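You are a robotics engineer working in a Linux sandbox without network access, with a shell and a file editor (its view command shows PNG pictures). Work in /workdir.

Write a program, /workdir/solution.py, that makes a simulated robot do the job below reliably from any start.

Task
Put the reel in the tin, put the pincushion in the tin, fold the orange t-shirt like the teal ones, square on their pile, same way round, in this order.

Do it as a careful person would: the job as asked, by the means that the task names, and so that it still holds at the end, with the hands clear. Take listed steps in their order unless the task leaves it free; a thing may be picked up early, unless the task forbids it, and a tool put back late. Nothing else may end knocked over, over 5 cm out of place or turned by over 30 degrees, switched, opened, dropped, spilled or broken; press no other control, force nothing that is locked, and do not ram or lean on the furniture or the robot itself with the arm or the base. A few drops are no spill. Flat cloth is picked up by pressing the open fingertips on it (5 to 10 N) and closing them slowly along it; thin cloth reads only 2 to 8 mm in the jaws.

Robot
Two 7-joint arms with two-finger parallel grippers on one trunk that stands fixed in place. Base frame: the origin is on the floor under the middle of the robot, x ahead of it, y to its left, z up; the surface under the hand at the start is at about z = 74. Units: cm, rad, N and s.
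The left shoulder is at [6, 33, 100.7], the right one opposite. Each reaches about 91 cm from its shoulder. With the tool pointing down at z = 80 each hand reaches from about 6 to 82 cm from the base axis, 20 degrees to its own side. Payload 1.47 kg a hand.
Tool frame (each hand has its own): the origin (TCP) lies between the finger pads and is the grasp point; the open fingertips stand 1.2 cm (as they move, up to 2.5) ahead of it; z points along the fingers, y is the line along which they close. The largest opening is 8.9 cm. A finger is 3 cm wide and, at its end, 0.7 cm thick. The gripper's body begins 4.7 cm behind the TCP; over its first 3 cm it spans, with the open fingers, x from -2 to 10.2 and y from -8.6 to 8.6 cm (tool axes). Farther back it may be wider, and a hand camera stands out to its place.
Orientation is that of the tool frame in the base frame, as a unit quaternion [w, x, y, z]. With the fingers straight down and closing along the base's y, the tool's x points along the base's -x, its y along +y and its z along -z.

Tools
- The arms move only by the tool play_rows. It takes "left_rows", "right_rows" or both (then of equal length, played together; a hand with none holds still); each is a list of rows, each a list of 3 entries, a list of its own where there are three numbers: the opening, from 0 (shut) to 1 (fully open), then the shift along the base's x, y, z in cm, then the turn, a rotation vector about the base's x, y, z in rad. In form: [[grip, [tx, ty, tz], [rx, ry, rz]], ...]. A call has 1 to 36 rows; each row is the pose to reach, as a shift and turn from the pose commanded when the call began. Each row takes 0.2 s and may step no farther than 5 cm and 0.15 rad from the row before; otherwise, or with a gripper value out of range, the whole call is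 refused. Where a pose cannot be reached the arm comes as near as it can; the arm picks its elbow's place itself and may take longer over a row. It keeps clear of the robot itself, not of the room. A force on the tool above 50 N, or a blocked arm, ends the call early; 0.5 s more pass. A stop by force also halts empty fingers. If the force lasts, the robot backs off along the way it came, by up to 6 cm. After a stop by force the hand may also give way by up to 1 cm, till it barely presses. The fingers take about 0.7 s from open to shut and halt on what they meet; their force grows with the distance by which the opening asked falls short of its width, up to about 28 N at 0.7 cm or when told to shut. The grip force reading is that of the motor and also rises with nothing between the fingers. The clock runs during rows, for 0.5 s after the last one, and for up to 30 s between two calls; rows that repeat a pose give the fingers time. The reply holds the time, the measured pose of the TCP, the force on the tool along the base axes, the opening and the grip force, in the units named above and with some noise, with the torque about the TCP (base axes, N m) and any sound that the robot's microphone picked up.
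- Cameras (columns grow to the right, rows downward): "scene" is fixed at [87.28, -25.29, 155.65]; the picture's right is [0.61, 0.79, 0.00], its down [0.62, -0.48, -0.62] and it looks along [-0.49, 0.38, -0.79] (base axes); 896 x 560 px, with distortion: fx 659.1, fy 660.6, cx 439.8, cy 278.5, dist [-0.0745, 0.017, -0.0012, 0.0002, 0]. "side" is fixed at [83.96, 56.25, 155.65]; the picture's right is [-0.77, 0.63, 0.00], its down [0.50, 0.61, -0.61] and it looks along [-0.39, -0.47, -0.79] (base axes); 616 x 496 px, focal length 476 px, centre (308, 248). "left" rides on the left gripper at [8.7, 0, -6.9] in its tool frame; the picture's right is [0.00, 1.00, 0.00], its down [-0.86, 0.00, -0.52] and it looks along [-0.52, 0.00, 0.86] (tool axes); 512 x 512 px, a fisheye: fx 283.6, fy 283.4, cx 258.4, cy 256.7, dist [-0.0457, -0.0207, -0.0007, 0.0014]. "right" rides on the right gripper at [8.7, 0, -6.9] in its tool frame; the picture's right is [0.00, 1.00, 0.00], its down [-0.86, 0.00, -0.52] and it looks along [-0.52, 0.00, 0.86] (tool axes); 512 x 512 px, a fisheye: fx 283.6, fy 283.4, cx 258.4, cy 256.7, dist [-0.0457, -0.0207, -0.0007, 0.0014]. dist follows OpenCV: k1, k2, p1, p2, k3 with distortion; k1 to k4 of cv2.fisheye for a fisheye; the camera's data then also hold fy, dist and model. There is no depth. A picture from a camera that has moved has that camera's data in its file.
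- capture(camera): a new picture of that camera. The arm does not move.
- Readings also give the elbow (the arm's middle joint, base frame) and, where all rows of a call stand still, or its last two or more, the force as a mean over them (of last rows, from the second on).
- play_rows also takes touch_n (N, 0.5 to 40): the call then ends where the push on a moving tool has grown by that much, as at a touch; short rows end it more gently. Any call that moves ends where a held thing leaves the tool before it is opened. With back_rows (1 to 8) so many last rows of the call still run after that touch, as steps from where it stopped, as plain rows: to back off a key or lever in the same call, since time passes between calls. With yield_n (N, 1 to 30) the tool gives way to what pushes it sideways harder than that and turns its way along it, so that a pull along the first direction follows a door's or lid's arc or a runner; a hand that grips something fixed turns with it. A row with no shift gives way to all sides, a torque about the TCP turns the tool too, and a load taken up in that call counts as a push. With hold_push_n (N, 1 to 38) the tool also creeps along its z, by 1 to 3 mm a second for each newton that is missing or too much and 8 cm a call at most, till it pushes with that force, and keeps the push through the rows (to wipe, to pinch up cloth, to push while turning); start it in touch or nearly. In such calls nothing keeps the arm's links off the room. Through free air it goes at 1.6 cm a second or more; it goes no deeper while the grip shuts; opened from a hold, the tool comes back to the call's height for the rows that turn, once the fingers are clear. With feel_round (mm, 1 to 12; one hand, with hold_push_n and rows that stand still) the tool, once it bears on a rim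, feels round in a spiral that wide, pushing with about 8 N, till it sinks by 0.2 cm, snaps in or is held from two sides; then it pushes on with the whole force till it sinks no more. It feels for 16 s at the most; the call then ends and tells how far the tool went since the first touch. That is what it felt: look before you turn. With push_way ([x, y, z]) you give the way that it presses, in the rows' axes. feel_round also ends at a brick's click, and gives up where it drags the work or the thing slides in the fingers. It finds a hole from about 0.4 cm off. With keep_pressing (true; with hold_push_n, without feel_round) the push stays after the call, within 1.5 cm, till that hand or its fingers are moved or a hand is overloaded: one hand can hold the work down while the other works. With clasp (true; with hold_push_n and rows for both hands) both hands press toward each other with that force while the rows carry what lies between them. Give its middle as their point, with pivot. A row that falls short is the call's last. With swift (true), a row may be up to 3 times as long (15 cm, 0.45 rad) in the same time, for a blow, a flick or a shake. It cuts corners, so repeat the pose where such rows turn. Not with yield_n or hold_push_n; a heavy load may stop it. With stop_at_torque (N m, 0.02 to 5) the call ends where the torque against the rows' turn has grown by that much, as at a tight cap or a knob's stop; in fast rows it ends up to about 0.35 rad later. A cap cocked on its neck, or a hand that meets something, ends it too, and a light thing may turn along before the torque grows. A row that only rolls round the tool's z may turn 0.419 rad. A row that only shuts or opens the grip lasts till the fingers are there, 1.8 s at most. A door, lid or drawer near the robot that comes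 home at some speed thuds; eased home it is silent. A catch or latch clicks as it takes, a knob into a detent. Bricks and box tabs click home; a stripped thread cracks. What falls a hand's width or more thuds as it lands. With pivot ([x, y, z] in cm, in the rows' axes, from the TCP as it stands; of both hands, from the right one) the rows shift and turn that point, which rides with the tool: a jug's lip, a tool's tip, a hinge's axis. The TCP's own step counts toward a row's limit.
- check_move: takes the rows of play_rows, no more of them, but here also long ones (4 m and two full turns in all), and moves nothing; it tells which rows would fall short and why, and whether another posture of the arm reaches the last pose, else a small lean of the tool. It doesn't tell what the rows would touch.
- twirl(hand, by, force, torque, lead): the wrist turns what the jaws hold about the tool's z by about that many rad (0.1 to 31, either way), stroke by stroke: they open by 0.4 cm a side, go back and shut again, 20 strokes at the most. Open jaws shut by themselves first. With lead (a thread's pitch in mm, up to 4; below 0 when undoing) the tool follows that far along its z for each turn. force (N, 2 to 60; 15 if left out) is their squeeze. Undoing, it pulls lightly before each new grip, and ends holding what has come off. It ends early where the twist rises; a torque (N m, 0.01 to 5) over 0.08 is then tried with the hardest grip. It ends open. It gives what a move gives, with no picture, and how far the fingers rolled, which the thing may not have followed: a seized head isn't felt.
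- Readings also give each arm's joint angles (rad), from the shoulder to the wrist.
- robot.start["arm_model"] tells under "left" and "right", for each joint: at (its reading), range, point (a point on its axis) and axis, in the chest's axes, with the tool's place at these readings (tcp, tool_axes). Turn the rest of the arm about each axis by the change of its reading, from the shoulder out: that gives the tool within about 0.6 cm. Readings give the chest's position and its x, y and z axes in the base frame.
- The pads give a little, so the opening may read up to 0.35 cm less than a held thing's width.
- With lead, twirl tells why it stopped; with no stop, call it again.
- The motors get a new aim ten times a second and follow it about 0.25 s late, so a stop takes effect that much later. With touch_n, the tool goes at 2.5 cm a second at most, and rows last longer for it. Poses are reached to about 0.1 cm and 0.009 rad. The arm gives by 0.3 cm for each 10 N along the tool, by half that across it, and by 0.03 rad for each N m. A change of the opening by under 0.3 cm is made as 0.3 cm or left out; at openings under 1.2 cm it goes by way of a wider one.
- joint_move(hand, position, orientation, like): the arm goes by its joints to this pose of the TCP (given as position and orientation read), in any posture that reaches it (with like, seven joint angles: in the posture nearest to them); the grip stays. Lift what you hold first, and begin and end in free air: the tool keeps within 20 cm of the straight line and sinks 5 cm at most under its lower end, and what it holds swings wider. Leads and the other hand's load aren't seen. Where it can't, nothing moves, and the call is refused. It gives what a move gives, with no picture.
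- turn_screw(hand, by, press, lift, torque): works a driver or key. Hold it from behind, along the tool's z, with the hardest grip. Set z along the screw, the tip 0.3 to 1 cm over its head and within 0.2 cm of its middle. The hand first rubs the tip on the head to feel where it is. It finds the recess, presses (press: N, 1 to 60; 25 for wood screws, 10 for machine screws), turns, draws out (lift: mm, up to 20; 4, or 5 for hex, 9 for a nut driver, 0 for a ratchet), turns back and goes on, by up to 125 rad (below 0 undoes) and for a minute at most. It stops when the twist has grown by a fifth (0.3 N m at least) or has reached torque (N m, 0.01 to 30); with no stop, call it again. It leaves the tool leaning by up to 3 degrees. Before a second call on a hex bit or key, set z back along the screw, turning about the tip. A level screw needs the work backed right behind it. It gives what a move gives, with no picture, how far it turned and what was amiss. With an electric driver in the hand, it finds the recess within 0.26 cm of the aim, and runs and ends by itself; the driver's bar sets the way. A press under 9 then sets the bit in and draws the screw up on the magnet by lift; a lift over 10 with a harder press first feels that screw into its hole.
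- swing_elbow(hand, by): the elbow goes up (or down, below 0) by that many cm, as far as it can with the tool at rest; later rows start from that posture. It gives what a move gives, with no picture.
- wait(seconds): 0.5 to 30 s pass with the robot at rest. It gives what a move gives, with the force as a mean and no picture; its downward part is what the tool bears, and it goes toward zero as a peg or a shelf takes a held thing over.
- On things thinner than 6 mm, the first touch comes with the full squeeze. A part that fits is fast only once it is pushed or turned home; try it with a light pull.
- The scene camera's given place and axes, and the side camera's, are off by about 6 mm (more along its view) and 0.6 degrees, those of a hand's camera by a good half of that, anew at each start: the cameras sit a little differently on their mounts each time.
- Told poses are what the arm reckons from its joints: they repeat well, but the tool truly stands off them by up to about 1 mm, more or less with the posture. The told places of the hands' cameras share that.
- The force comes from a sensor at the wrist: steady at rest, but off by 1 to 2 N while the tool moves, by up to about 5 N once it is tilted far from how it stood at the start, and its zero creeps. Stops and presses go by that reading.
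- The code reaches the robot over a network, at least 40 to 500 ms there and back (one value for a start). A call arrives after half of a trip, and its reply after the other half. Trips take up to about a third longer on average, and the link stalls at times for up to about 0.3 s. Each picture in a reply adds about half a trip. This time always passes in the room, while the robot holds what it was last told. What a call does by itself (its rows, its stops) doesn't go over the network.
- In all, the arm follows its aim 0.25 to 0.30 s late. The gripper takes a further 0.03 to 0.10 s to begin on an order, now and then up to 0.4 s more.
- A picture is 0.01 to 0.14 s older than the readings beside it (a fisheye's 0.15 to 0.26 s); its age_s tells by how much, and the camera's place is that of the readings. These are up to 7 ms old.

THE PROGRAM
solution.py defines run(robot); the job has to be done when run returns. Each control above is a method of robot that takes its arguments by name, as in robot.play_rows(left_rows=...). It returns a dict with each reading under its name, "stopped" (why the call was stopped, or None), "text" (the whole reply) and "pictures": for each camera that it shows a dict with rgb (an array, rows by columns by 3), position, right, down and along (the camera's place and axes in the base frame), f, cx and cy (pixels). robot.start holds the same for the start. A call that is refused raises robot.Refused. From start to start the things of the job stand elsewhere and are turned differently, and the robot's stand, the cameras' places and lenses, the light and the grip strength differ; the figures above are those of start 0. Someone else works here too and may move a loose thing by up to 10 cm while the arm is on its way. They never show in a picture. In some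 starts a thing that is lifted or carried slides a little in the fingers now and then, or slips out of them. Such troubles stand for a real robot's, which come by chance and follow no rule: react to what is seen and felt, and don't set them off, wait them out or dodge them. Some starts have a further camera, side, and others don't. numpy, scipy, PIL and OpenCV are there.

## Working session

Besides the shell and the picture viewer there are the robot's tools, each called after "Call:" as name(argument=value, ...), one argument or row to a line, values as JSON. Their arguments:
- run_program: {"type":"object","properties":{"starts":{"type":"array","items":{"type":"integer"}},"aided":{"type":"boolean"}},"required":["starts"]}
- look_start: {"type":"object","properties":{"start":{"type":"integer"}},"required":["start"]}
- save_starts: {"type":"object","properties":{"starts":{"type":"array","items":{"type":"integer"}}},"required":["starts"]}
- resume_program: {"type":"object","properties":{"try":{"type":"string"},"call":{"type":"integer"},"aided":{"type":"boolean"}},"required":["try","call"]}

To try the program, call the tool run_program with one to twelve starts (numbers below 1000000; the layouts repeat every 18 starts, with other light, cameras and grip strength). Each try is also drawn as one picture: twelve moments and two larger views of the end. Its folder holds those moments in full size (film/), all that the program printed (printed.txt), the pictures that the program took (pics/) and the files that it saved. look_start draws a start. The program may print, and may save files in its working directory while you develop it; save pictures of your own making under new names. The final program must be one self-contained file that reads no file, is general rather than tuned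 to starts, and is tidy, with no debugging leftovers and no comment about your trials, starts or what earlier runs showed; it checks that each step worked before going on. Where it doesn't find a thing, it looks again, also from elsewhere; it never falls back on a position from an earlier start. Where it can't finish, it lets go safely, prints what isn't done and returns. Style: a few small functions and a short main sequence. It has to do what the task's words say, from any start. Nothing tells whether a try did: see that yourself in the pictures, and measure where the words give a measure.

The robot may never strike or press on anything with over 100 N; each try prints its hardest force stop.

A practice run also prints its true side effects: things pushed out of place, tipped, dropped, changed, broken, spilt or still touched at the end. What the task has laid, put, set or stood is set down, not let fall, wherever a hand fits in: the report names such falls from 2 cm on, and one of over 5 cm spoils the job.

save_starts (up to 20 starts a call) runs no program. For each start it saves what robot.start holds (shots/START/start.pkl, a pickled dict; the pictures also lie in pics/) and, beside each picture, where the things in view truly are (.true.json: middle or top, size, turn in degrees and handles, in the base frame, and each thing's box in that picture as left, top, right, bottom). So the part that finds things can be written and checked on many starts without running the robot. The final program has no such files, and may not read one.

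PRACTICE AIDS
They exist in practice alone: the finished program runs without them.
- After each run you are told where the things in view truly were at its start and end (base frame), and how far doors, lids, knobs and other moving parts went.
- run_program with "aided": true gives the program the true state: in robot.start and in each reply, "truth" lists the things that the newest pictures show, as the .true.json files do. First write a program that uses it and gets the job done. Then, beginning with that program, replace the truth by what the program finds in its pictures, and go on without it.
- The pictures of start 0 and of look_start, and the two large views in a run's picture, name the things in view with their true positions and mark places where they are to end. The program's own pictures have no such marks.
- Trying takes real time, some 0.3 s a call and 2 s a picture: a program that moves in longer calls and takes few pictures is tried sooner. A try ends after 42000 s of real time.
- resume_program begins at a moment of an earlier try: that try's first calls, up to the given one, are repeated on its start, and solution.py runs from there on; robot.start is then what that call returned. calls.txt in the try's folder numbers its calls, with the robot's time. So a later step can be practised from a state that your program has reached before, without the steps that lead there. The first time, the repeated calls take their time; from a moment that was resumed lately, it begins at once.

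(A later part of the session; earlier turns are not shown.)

```bash
cd /workdir && cat src/a_motion.py src/b_vision.py src/c_tin.py
```

```text
"""Put the reel and the pincushion in the tin, then fold the orange t-shirt onto the teal pile.

Lengths are in cm in the base frame; tilts and rolls are in degrees.
"""
from contextlib import suppress
from itertools import product

import cv2
import numpy as np
from scipy import ndimage
from scipy.optimize import least_squares
from scipy.spatial.transform import Rotation as Rot

HANDS = ('left', 'right')
OTHER = {'left': 'right', 'right': 'left'}
SIDE = {'left': 1, 'right': -1}
SHOULDER = {h: np.array([6., 33. * SIDE[h], 100.7]) for h in HANDS}
UP = np.array([0., 0., 1.])
TABLE = 74.          # height of the table top
OPEN = 8.88          # widest opening of the jaws
TIPS = 2.4           # how far nearly shut fingertips stand ahead of the TCP
REACH = 63.          # farthest that the wrist is taken from the shoulder


class Failed(Exception):
    """A step didn't work."""


# ---------------------------------------------------------------- geometry

def unit(v):
    v = np.asarray(v, float)
    return v / (np.linalg.norm(v) + 1e-12)


def at(p, z):
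    return np.array([p[0], p[1], z], float)


def level(v):
    return unit(at(v, 0))


def across(v):
    """The level direction a quarter turn to the left of v."""
    return level([-v[1], v[0]])


def turned(v, degrees):
    return Rot.from_rotvec(UP * np.radians(degrees)).apply(v)


def angle(a, b):
    """By how many degrees the level direction b lies to the left of a."""
    return np.degrees(np.arctan2(across(a) @ b, level(a) @ b))


def gap(a, b):
    return float(np.hypot(a[0] - b[0], a[1] - b[1]))


def outward(hand, p):
    return level(at(p, 0) - SHOULDER[hand])


def nearest_hand(*points):
    return min(HANDS, key=lambda h: max(gap(p, SHOULDER[h]) for p in points))


def handiest(*points):
    """The hand that is least stretched or cramped at the points."""
    return min(HANDS, key=lambda h: max(abs(gap(p, SHOULDER[h]) - 55) for p in points))


def wrist_axes(hand, p, z):
    """Tool axes for the direction z with the last joint in mid range: camera outside or on top."""
    x = unit(np.cross(z, across(outward(hand, p - 24.7 * z))))
    return np.stack([x, np.cross(z, x), z], 1)


def wrist(hand, p, z):
    """The wrist's place as seen from the shoulder."""
    return p - 24.7 * z - 7.6 * wrist_axes(hand, p, z)[:, 0] - SHOULDER[hand]


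def lean(way, tilt):
    return np.sin(np.radians(tilt)) * level(way) - np.cos(np.radians(tilt)) * UP


def at_ease(hand, p, z):
    """Whether the arm is neither stretched nor cramped with the tool at p, pointing along z."""
    w = wrist(hand, p, z)
    return 28 < np.linalg.norm(w) < REACH and w @ outward(hand, p) > 22


def least_tilt(hand, p, way, wish=0):
    """The lean toward way that is nearest to wish and leaves the arm at ease, or None."""
    tilts = sorted(range(-44, 91, 2), key=lambda t: abs(t - wish))
    return next((tilt for tilt in tilts if at_ease(hand, p, lean(way, tilt))), None)


def rolled(hand, p, z, roll):
    return Rot.from_matrix(wrist_axes(hand, p, z)) * Rot.from_rotvec([0, 0, np.radians(roll)])


def roll_of(hand, p, turn):
    axes = turn.as_matrix()
    x = wrist_axes(hand, p, axes[:, 2]).T @ axes[:, 0]
    return np.degrees(np.arctan2(x[1], x[0]))


def facing(hand, p, tilt=0):
    """Tool orientation at p that leans away from the shoulder by tilt, or as the reach needs it."""
    needed = least_tilt(hand, p, outward(hand, p), tilt)
    if needed is None:
        needed = 60 if gap(p, SHOULDER[hand]) > 50 else -44
    return rolled(hand, p, lean(outward(hand, p), needed), 0)


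def squared(hand, p, camera, way, tilt=0):
    """Orientation with the camera on the given side, leaning toward way by tilt or as the reach needs it."""
    needed = least_tilt(hand, p, way, tilt)
    if needed is None:
        return None
    z = lean(way, needed)
    x = Rot.from_rotvec(across(way) * -np.radians(needed)).apply(level(camera))
    return Rot.from_matrix(np.stack([x, np.cross(z, x), z], 1))


def beside(hand, p, closing):
    """The camera's side, away from the shoulder, for jaws that close along the given line."""
    return across(closing) * (1 if across(closing) @ outward(hand, p) >= 0 else -1)


def upright(hand, p, closing, tilt=0):
    """Orientation with both fingertips level, closing along the given line, leaning only for reach."""
    way = beside(hand, p, closing)
    return squared(hand, p, way, way, tilt)


def slanted(hand, p, camera, scoop=0, paired=False):
    """Orientation with its x near the camera's way and the tool pointing to the left of that by about scoop, or None.

    Paired with the other hand, the wrist never leans toward it.
    """
    camera, side, wish = level(camera), across(camera), np.degrees(np.arcsin(unit(camera)[2]))
    tilts = [tilt for tilt in range(-24, 71, 3) if not paired or (tilt - wish) * camera[1] * SIDE[hand] < 1]
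    for slope, tilt in sorted(product(range(-60, 61, 3), tilts), key=lambda t: 2.5 * abs(t[0] - scoop) + abs(t[1] - wish)):
        down = lean(side, slope)
        z = np.cos(np.radians(tilt)) * down + np.sin(np.radians(tilt)) * camera
        if at_ease(hand, p, z):
            y = np.cross(down, camera)
            return Rot.from_matrix(np.stack([np.cross(y, z), y, z], 1))
    return None


def in_reach(hand, p, turn):
    """The pose, leant outward about the fingertips if the arm would not reach it otherwise."""
    tips, nudge = p + TIPS * turn.apply(UP), Rot.from_rotvec(across(outward(hand, p)) * -.02)
    for _ in range(50):
        stretch = [np.linalg.norm(wrist(hand, p, t.apply(UP))) for t in (turn, nudge * turn)]
        if stretch[0] < REACH + .5 or stretch[1] > stretch[0]:
            break
        turn = nudge * turn
        p = tips - TIPS * turn.apply(UP)
    return p, turn


def tips_at(p, turn, clearance):
    """The TCP's place when the nearly shut fingertips are so far above the table at p."""
    x, y, z = turn.as_matrix().T
    knuckles = .6 + 5.8 * abs(y[2]) - 7 * abs(z[2])
    return at(p, TABLE + max(clearance + .8 * abs(x[2]) + .7 * abs(y[2]), knuckles)) - TIPS * z


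def carrying(hand, p, clearance, camera):
    """A waypoint with the fingertips so far above p, or as near as they get, and the camera on the given side."""
    way = outward(hand, p)
    for back in range(40):
        turn = squared(hand, at(p - back * way, TABLE + clearance + TIPS), camera, way)
        if turn is not None:
            return tips_at(p - back * way, turn, clearance), turn, None
    raise Failed('a place is out of reach')


def touching(hand, p, clearance, camera, scoop=0, paired=False):
    """Like carrying, but with both fingertips level, or the left-pointing slope given by scoop, where reach allows."""
    turn = slanted(hand, at(p, TABLE + clearance + TIPS), camera, scoop, paired)
    return carrying(hand, p, clearance, camera) if turn is None else (tips_at(p, turn, clearance), turn, None)


def elbow_up(hand, p, tilt):
    """Joint angles for p with the elbow on top and the tool leaning outward."""
    way = outward(hand, p)
    w = wrist(hand, p, lean(way, tilt))
    upper, fore = 29.77, 35.13
    bend = np.arccos(np.clip((w @ w - upper ** 2 - fore ** 2) / (2 * upper * fore), -1, 1))
    q2 = np.arctan2(w @ way, w[2]) - np.arctan2(fore * np.sin(bend), upper + fore * np.cos(bend)) - .177
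    q4 = bend + .4
    return [-SIDE[hand] * np.arctan2(way[1], way[0]), q2, 0., q4, 0., np.pi - np.radians(tilt) - q2 - q4, 0.]


def between(hand, a, b, t):
    """The pose at the share t of the way from a to b, with lean and roll blended as the arm sees them."""
    def plane(p):
        return np.stack([outward(hand, p), across(outward(hand, p)), UP], 1)

    p = a[0] + (b[0] - a[0]) * t
    za, zb = (plane(pose[0]).T @ pose[1].apply(UP) for pose in (a, b))
    ra, rb = roll_of(hand, a[0], a[1]), roll_of(hand, b[0], b[1])
    return p, rolled(hand, p, plane(p) @ unit(za + (zb - za) * t), ra + (rb - ra) * t), a[2] + (b[2] - a[2]) * t


# ---------------------------------------------------------------- the robot

def colour_curves(rgb):
    """Curves that take a hand camera's tint out, judged by the gripper's white body and its open fingers."""
    patches = rgb[485:505, 200:312], np.hstack([rgb[345:385, 118:140], rgb[345:385, 378:400]])
    tint = np.sqrt(np.prod([patch.mean((0, 1)) + 1 for patch in patches], axis=0))
    gains = np.clip(tint.mean() / tint * (1.01, 1.01, .98), .75, 1.33)
    curves = [np.interp(range(256), (0, 238, 255), (0, 238 * gain, 255)) for gain in gains]
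    return np.dstack(curves).clip(0, 255).round().astype('u1')


class Rig:
    """Moves the hands through waypoints (place, orientation, opening in cm); None keeps a value."""

    def __init__(self, robot):
        self.robot = robot
        self.state = dict(robot.start)
        self.jaws = {h: self.opening(h) for h in HANDS}
        self.curves = {h: colour_curves(robot.start['pictures'][h]['rgb']) for h in HANDS}

    def call(self, tool, **arguments):
        reply = getattr(self.robot, tool)(**arguments)
        self.state.update(reply)
        return reply

    def place(self, hand):
        return np.array(self.state[hand + '_position'], float)

    def turn(self, hand):
        return Rot.from_quat(np.roll(self.state[hand + '_orientation'], -1))

    def opening(self, hand):
        return self.state[hand + '_opening']

    def force(self, hand):
        return np.array(self.state[hand + '_contact_force'], float)

    def picture(self, hand, fresh=True):
        """A new picture of a hand's camera, or that of the start, in true colours."""
        picture = (self.call('capture', camera=hand) if fresh else self.robot.start)['pictures'][hand]
        rgb = cv2.LUT(np.ascontiguousarray(picture['rgb'], 'u1'), self.curves[hand])
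        return dict(picture, rgb=rgb, jaws=self.opening(hand))

    def unwind(self):
        """Take both empty hands by the joints to where their elbows are up and their wrists in mid range."""
        low = [hand for hand in HANDS if self.place(hand)[2] < TABLE + 20]
        if low:
            self.move({hand: (at(self.place(hand), TABLE + 22), None, None) for hand in low})
        for hand in HANDS:
            p = np.array([48., 27. * SIDE[hand], 108.])
            turn = rolled(hand, p, lean(outward(hand, p), 24), 0)
            self.call('joint_move', hand=hand, position=p.tolist(), orientation=np.roll(turn.as_quat(), 1).tolist(),
                      like=[float(q) for q in elbow_up(hand, p, 24)])

    def untwist(self, busy=()):
        """Unwind if an upper arm has turned so far that its elbow could swing out; an arm that withdraws does so sooner."""
        twisted = [abs(self.state[hand + '_joint angles'][2]) > (1.5 if hand in busy else .65) for hand in HANDS]
        if any(twisted) and all(self.jaws.values()):
            with suppress(self.robot.Refused):
                self.unwind()

    def raise_elbow(self, hand):
        """Bring the elbow back on top if it has drifted to a side."""
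        way = level(wrist(hand, self.place(hand), self.turn(hand).apply(UP)))
        if abs((np.array(self.state[hand + '_elbow']) - SHOULDER[hand]) @ across(way)) > 8:
            self.call('swing_elbow', hand=hand, by=10)

    def _rows(self, ways, step, turn):
        now = {h: (self.place(h), self.turn(h), self.jaws[h]) for h in ways}
        poses = {h: [now[h]] for h in ways}
        for k in range(max(map(len, ways.values()))):
            aims, count = {}, 1
            for hand, way in ways.items():
                point = way[k] if k < len(way) else (None, None, None)
                p, aim, jaws = (old if new is None else new for old, new in zip(now[hand], point))
                aims[hand] = (*in_reach(hand, p, aim), jaws)
                count = max(count, *point[3:], int(np.ceil(np.linalg.norm(aims[hand][0] - now[hand][0]) / step)))
            for _ in range(8):
                legs = {h: [now[h]] + [between(h, now[h], aims[h], (i + 1) / count) for i in range(count)] for h in ways}
                widest = max((b[1] * a[1].inv()).magnitude() for leg in legs.values() for a, b in zip(leg, leg[1:]))
                if widest <= turn:
                    break
                count = min(max(count + 1, int(count * widest / turn)), 72)
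            for hand in ways:
                poses[hand] += legs[hand][1:]
            now = aims
        return poses

    def move(self, ways, step=4.8, **options):
        """Play the waypoints of one or both hands; a fourth entry is a leg's least number of rows.

        Returns True if the hands got there without a stop.
        """
        ways = {h: way if isinstance(way, list) else [way] for h, way in ways.items()}
        poses = self._rows(ways, step, .43 if options.get('swift') else .143)
        for first in range(0, max(map(len, poses.values())) - 1, 36):
            rows = {}
            for hand, path in poses.items():
                p0, turn0, _ = path[first]
                part = path[first + 1:first + 37]
                rows[hand + '_rows'] = [[float(np.clip(jaws / OPEN, 0, 1)), (p - p0).tolist(),
                                         (turn * turn0.inv()).as_rotvec().tolist()] for p, turn, jaws in part]
                self.jaws[hand] = part[-1][2]
            if self.call('play_rows', **rows, **options)['stopped']:
                return False
        return all(np.linalg.norm(self.place(h) - poses[h][-1][0]) < 1.5 for h in ways)

    def travel(self, hand, p, turn, jaws=None):
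        """Waypoints that take a hand to p over everything on the table."""
        here, safe = self.place(hand), TABLE + 15
        way = [(at(here, safe), None, None)] if here[2] < safe - 2 and gap(here, p) > 4 else []
        if p[2] < safe - 2 and gap(here, p) > 4:
            way.append((at(p, safe), turn, jaws))
        return way + [(p, turn, jaws)]

    def rest(self, hand):
        """Waypoints that take a hand out of the other's way."""
        p = np.array([37., 36. if hand == 'left' else -44., 120.])
        return self.travel(hand, p, facing(hand, p), OPEN)

    def reach(self, aims):
        """Take hands to their aims (place, orientation, opening); a hand without one, which is empty, makes room."""
        self.untwist(aims)
        ways = {hand: self.travel(hand, *aim) for hand, aim in aims.items()}
        for hand, aim in aims.items():
            other = OTHER[hand]
            if other not in aims and gap(self.place(other), self.rest(other)[-1][0]) > 5:
                ways[other] = self.rest(other)
                if gap(self.place(other), aim[0]) < 35:
                    ways[hand] = [(None, None, None)] * len(ways[other]) + ways[hand]
        arrived = self.move(ways)
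        for hand in ways:
            self.raise_elbow(hand)
        return arrived


# ---------------------------------------------------------------- seeing

HUES = {'orange': (12, 34, .4), 'red': (-15, 11, .42), 'blue': (205, 245, .33), 'teal': (145, 194, .25),
        'yellow': (36, 70, .25)}     # from, to, least saturation
< truncated lines 354-406 >
....inf):
        """The filled patches of a mask with an area in the given range, largest first."""
        labels, _ = ndimage.label(ndimage.binary_fill_holes(mask))
        areas = np.bincount(labels.ravel()) * self.cell ** 2
        return [labels == i for i in np.argsort(-areas) if i and least < areas[i] < most]

    def whole(self, mask):
        """Whether a patch lies entirely within what was seen."""
        rim = ndimage.binary_dilation(mask, iterations=2)
        return self.seen[rim].all() and not (rim[[0, -1]].any() or rim[:, [0, -1]].any())

    def box(self, mask):
        """Middle, long direction, length and width of the smallest rectangle round a patch."""
        middle, (a, b), turn = cv2.minAreaRect(np.argwhere(mask).astype('f4'))
        turn = np.radians(turn if a >= b else turn + 90)
        return Thing(self.spot(middle), np.array([np.cos(turn), np.sin(turn)]) @ self.axes,
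                     (max(a, b) + .5) * self.cell, (min(a, b) + .5) * self.cell)


class Thing:
    """A rectangle on the table."""

    def __init__(self, middle, way, length, width):
        self.middle, self.way, self.length, self.width = middle, way, length, width

    def distance(self, points):
        """How far points lie outside the rectangle (below 0: inside)."""
        offset = points - self.middle
        along = np.abs(offset @ self.way) - self.length / 2
        side = np.abs(offset @ across(self.way)) - self.width / 2
        return np.hypot(np.maximum(along, 0), np.maximum(side, 0)) + np.minimum(np.maximum(along, side), 0)

    def outline(self):
        grid = np.linspace(-.5, .5, 5)
        return np.array([self.middle + a * self.length * self.way + b * self.width * across(self.way)
                         for a in grid for b in grid if .5 in (abs(a), abs(b))])


def brightness_steps(picture):
    """Places in the table's plane where bright meets dark, each with the way to the dark side."""
    view = Map(picture, np.array([50, -15, TABLE]), 80, .5)
    slope = np.stack(np.gradient(cv2.GaussianBlur(np.log(view.value + .03), (0, 0), 1.5)), -1)
    steep = np.linalg.norm(slope, axis=-1)
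    strong = ndimage.binary_erosion(view.seen, iterations=5) & (steep > .035) & ~view.morph(
        view.saturation > .4, cv2.MORPH_DILATE, 4)
    return np.hstack([view.points[strong][:, :2], -slope[strong] / steep[strong][:, None]])


def longest_step(steps, way):
    """The weight and the place along way of the longest straight step that gets darker that way."""
    votes, places = np.histogram(steps[steps[:, 2:] @ way[:2] > .97, :2] @ way[:2], np.arange(28, 70, .5))
    votes = ndimage.gaussian_filter1d(votes.astype(float), 2)
    return votes.max(), places[votes.argmax()] + .25


class Table:
    """The table's near edge: the longest straight step from bright floor to dark top."""

    def __init__(self, pictures):
        steps = np.concatenate([brightness_steps(picture) for picture in pictures])
        ways = [turned([1, 0, 0], degrees) for degrees in np.arange(-65, 65.1, .5)]
        self.inward = max(ways, key=lambda way: longest_step(steps, way)[0])
        self.left = across(self.inward)
        weight, self.near = longest_step(steps, self.inward)
        if not weight:
            raise Failed("the table's edge was not found")

    def free_to_right(self, picture, p):
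        """How far to the right of the teal pile at p the dark top is seen to go on."""
        view = Map(picture, self.spot(p @ self.left - 28, 30), 28, .5, rows=-self.left, columns=self.inward)
        least = view.rgb.min(-1)
        band = view.seen & (self.depth(view.points) < 32) & ~view.morph(view.colour('teal'), cv2.MORPH_DILATE, 3)
        dark = band & (least < 1.3 * np.median(least[:32][band[:32]]))
        return 12 + view.cell * np.argmax(np.r_[dark.sum(1) <= .7 * band.sum(1), True][24:])

    def depth(self, points):
        return points @ self.inward - self.near

    def spot(self, sideways, depth, height=0.):
        return self.left * sideways + self.inward * (self.near + depth) + UP * (TABLE + height)

    def covers(self, points):
        return (self.depth(points) > -2) & (self.depth(points) < 66)


def see_small(view, on_table, colour):
    """The reel (orange, with pale ends) or the pincushion (red, on a pale base)."""
    coloured = view.colour(colour) & on_table
    if colour == 'red':
        found = view.blobs(view.morph(coloured, cv2.MORPH_OPEN, 1.2), 5, 30)
    else:
        least = view.rgb.min(-1)
        pale = (least > 1.35 * np.median(least[on_table & view.seen])) & on_table
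        shirt = view.morph(view.morph(coloured, cv2.MORPH_CLOSE, .6), cv2.MORPH_OPEN, 5)
        coloured &= ~view.morph(shirt, cv2.MORPH_DILATE, 1)
        pale &= view.morph(coloured, cv2.MORPH_DILATE, 2)
        found = view.blobs(view.morph(view.morph(coloured | pale, cv2.MORPH_CLOSE, .6), cv2.MORPH_OPEN, 1.6), 5, 30)
        found = [b for b in found if view.area(b & pale) > .35 and view.area(b & coloured) > 2]
        found.sort(key=lambda b: -view.area(b & pale))
    return next((view.box(b) for b in found if view.whole(b)), None)


def see_tin(view, on_table):
    mask = view.morph(view.colour('blue') & on_table, cv2.MORPH_CLOSE, 1.5)
    found = view.blobs(view.morph(mask, cv2.MORPH_OPEN, .8), 90, 280)
    return next((view.box(b) for b in found if view.whole(b)), None)


def see_pile(view, on_table):
    """The teal pile, with its direction toward the collar."""
    found = view.blobs(view.morph(view.colour('teal') & on_table, cv2.MORPH_OPEN, 2), 250, 800)
    if not found or not view.whole(found[0]):
        return None
    pile = view.box(found[0])
    shade = np.log(view.value + .03)
    marks = np.abs(ndimage.gaussian_filter(shade, .3 / view.cell) - ndimage.gaussian_filter(shade, 1. / view.cell))
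    ends = [Thing(pile.middle + sign * 5.5 * pile.way, pile.way, 6, 11).distance(view.points) < 0 for sign in (1, -1)]
    if marks[ends[1]].mean() > marks[ends[0]].mean():
        pile.way = -pile.way
    return pile


def see_shirt(view, on_table, colours=('orange',)):
    """The largest patch of cloth in the given colours, or None."""
    mask = view.morph(np.any([view.colour(name) for name in colours], axis=0) & on_table, cv2.MORPH_CLOSE, .8)
    found = view.blobs(view.morph(mask, cv2.MORPH_OPEN, .8), 120)
    return found[0] if found else None


def see_heap(view, on_table):
    """The shirt, or a good part of it: spread out, it may not fit into a picture."""
    mask = see_shirt(view, on_table)
    return view.box(mask) if mask is not None and view.area(mask) > 200 else None


SEEN_AT = {'reel': 1.6, 'pincushion': 2.2, 'tin': 3.2, 'pile': 4., 'shirt': 1.}    # height of each outline


def see(name, picture, table, near=None):
    """Find a thing in a picture, near a given place or anywhere on the table; None if it isn't there."""
    z = TABLE + SEEN_AT[name]
    if near is None:
        view = Map(picture, at(picture['position'], z), 55, .25)
    else:
        view = Map(picture, at(near, z), 34 if name in ('pile', 'shirt') else 22, .15)
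    on_table = table.covers(view.points) & view.seen
    if not on_table.any():
        return None
    if name in ('reel', 'pincushion'):
        return see_small(view, on_table, 'orange' if name == 'reel' else 'red')
    return {'tin': see_tin, 'pile': see_pile, 'shirt': see_heap}[name](view, on_table)


# ---------------------------------------------------------------- looking round

def overlook(hand, target, height):
    """A pose from which the hand's camera sees the target from about that far above."""
    way = outward(hand, target)
    for tilt in range(8, 71, 2) if gap(target, SHOULDER[hand]) > 53 else range(8, -25, -2):
        z, sight = lean(way, tilt), lean(way, tilt - 8)
        eye = at(target, TABLE) - sight * height
        p = eye - 8.7 * wrist_axes(hand, eye, z)[:, 0] + 6.9 * z
        cramp = max(0, 33 - wrist(hand, p, z) @ way)
        p += way * cramp
        if cramp < 1 and np.linalg.norm(wrist(hand, p, z)) < REACH:
            break
    return p, rolled(hand, p, z, 0)


class Scene:
    """What is known of the table and where the things were last seen."""

    def __init__(self, rig):
        self.rig, self.last, self.picture = rig, {}, None
        pictures = [rig.picture(h, fresh=False) for h in HANDS]
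        rig.unwind()
        pictures = [rig.picture(h) for h in HANDS] + pictures
        self.table = Table(pictures)
        for name in SEEN_AT:
            self.last[name] = next(filter(None, (see(name, p, self.table) for p in pictures)), None)

    def view(self, target, height, hand=None):
        """A picture of the target from above, taken by the given hand or else the nearer one."""
        hand = hand or nearest_hand(target)
        aim = {hand: overlook(hand, target, height)}
        if not self.rig.reach(aim):
            self.rig.reach(aim)
        self.picture = self.rig.picture(hand)
        return self.picture

    def find(self, name, hand=None):
        """Look closely at a thing where it was last seen; if it isn't there, search the table."""
        height = 40 if name in ('pile', 'shirt') else 30
        hands = [hand] if hand else HANDS
        lookouts = [(h, SHOULDER[h] + far * np.array([np.cos(a), np.sin(a), 0]))
                    for far in (60, 76) for a in (0, -.8, .6) for h in hands if a * SIDE[h] < .5 or h == 'right']
        for lookout in [None] + lookouts:
            if lookout:
                self.last[name] = see(name, self.view(lookout[1], 46, lookout[0]), self.table) or self.last[name]
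            for _ in range(3):
                guess = self.last[name]
                if guess is None:
                    break
                self.last[name] = thing = see(name, self.view(guess.middle, height, hand), self.table, guess.middle)
                if thing and gap(thing.middle, guess.middle) < 5:
                    return thing
        raise Failed(f'the {name} was not found')


# ---------------------------------------------------------------- reel and pincushion

def standing(p, turn, clearance):
    """The TCP's place when the pads' ends are at p and the fingertips clear the table by so much."""
    z = turn.apply(UP)
    return at(p - 1.2 * z, TABLE + clearance - TIPS * z[2] + 1.5 * np.hypot(z[0], z[1]))


def tilt_of(turn):
    return np.degrees(np.arccos(np.clip(-turn.apply(UP)[2], -1, 1)))


def grips(name, thing, hand, picture):
    """Ways to take a thing as (orientation, width), those with free room and little lean first."""
    view = Map(picture, thing.middle, 9, .2)
    clutter = (view.saturation > .35) & (thing.distance(view.points) > .8)
    if name == 'reel':
        ways = [(across(thing.way), 3., 0), (thing.way, 4.4, 12)]
    else:
        ways = [(Rot.from_rotvec(UP * a).apply(across(outward(hand, thing.middle))), 4.2, 5 * abs(a))
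                for a in np.linspace(-1.5, 1.5, 9)]
    rated = []
    for closing, width, dislike in ways:
        turn = upright(hand, at(thing.middle, TABLE + 6), closing)
        if turn is not None:
            fingers = Thing(thing.middle, closing, width + 5, 3.6).distance(view.points) < 0
            rated.append((dislike + tilt_of(turn) + 8 * view.area(clutter & fingers), turn, width))
    return [r[1:] for r in sorted(rated, key=lambda r: r[0])]


def holds(rig, hand, width):
    return abs(rig.opening(hand) - width) < 1.6


def pick(rig, scene, name, hand):
    """Take the reel or the pincushion; returns its width in the jaws and the tool's lean, or None."""
    thing = scene.find(name, hand)
    ways = grips(name, thing, hand, rig.picture(hand))
    if not ways:
        return None
    turn, width = ways[0]
    p = standing(thing.middle, turn, .4)
    rig.reach({hand: (p + 7 * UP, turn, width + 2.2)})
    again = see(name, rig.picture(hand), scene.table, thing.middle)
    if again and gap(again.middle, thing.middle) > 1.5:
        scene.last[name] = again
        return None
    rig.move({hand: (p, turn, None)}, step=2, touch_n=6)
    if rig.place(hand)[2] < p[2] + .8:
        rig.move({hand: (None, None, 0, 2)})
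    if rig.jaws[hand] or not holds(rig, hand, width):
        rig.move({hand: [(None, None, width + 2.2), (p + 10 * UP, None, None)]})
        return None
    rig.move({hand: (p + 10 * UP, None, None)}, step=2.5)
    return width, tilt_of(turn)


def set_down(rig, hand, spot, turn, floor, width):
    """Lower what the hand holds until it stands on the floor at spot, let go and rise."""
    p = standing(spot, turn, floor + .4)
    rig.reach({hand: (p + 8 * UP, turn)})
    if holds(rig, hand, width):
        rig.move({hand: (p + 3.5 * UP, turn, None)}, step=2.5)
        rig.move({hand: (p - .3 * UP, turn, None)}, step=1, touch_n=3)
        rig.move({hand: [(None, None, width + 1.4, 3), (p + 10 * UP, None, None)]}, step=2.5)
    rig.move({hand: (None, None, OPEN)})


def free_spot(scene, margin):
    """The place that both hands reach best among those with such a margin to the table's edge and the things."""
    spots = np.array([scene.table.spot(s, d) for s in range(-50, 51, 2) for d in range(margin, 30, 2)])
    room = np.min([t.distance(spots) for t in scene.last.values() if t], axis=0, initial=99)
    far = np.array([max(gap(p, SHOULDER[hand]) for hand in HANDS) for p in spots])
    return spots[np.argmin(far + 10 * np.maximum(margin + 1 - room, 0))]


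def slot(scene, name, tin):
    """The place in the tin for a thing: in the half that the other thing leaves free."""
    other = scene.last['reel' if name == 'pincushion' else 'pincushion']
    inside = other and tin.distance(other.middle) < 0
    halves = [tin.middle + sign * 2.9 * tin.way for sign in (1, -1)]
    return max(halves, key=lambda p: gap(p, other.middle) if inside else -np.linalg.norm(p[:2]))


def put_in_tin(rig, scene, name):
    for _ in range(8):
        tin = scene.find('tin')
        thing = scene.find(name)
        if tin.distance(thing.middle) < -1:
            return
        hand = nearest_hand(thing.middle, tin.middle)
        passing = max(gap(t.middle, SHOULDER[hand]) for t in (thing, tin)) > 78
        hand = nearest_hand(thing.middle) if passing else hand
        passing = passing and hand != nearest_hand(tin.middle)
        held = pick(rig, scene, name, hand)
        if not held:
            rig.move({hand: (None, None, OPEN)})
            continue
        width, tilt = held
        if passing:
            spot = free_spot(scene, 6)
            closings, floor = [across(outward(hand, spot))], 0
        else:
            tin = scene.find('tin', hand)
            spot, closings, floor = slot(scene, name, tin), [across(tin.way), tin.way], .4
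        turns = [upright(hand, at(spot, TABLE + 8), c, tilt) for c in closings]
        turn = min((t for t in turns if t is not None), key=lambda t: tilt_of(t) // 12)
        set_down(rig, hand, spot, turn, floor, width)
        scene.last[name] = Thing(spot, tin.way, 4, 4)
    raise Failed(f'the {name} could not be put in the tin')
```

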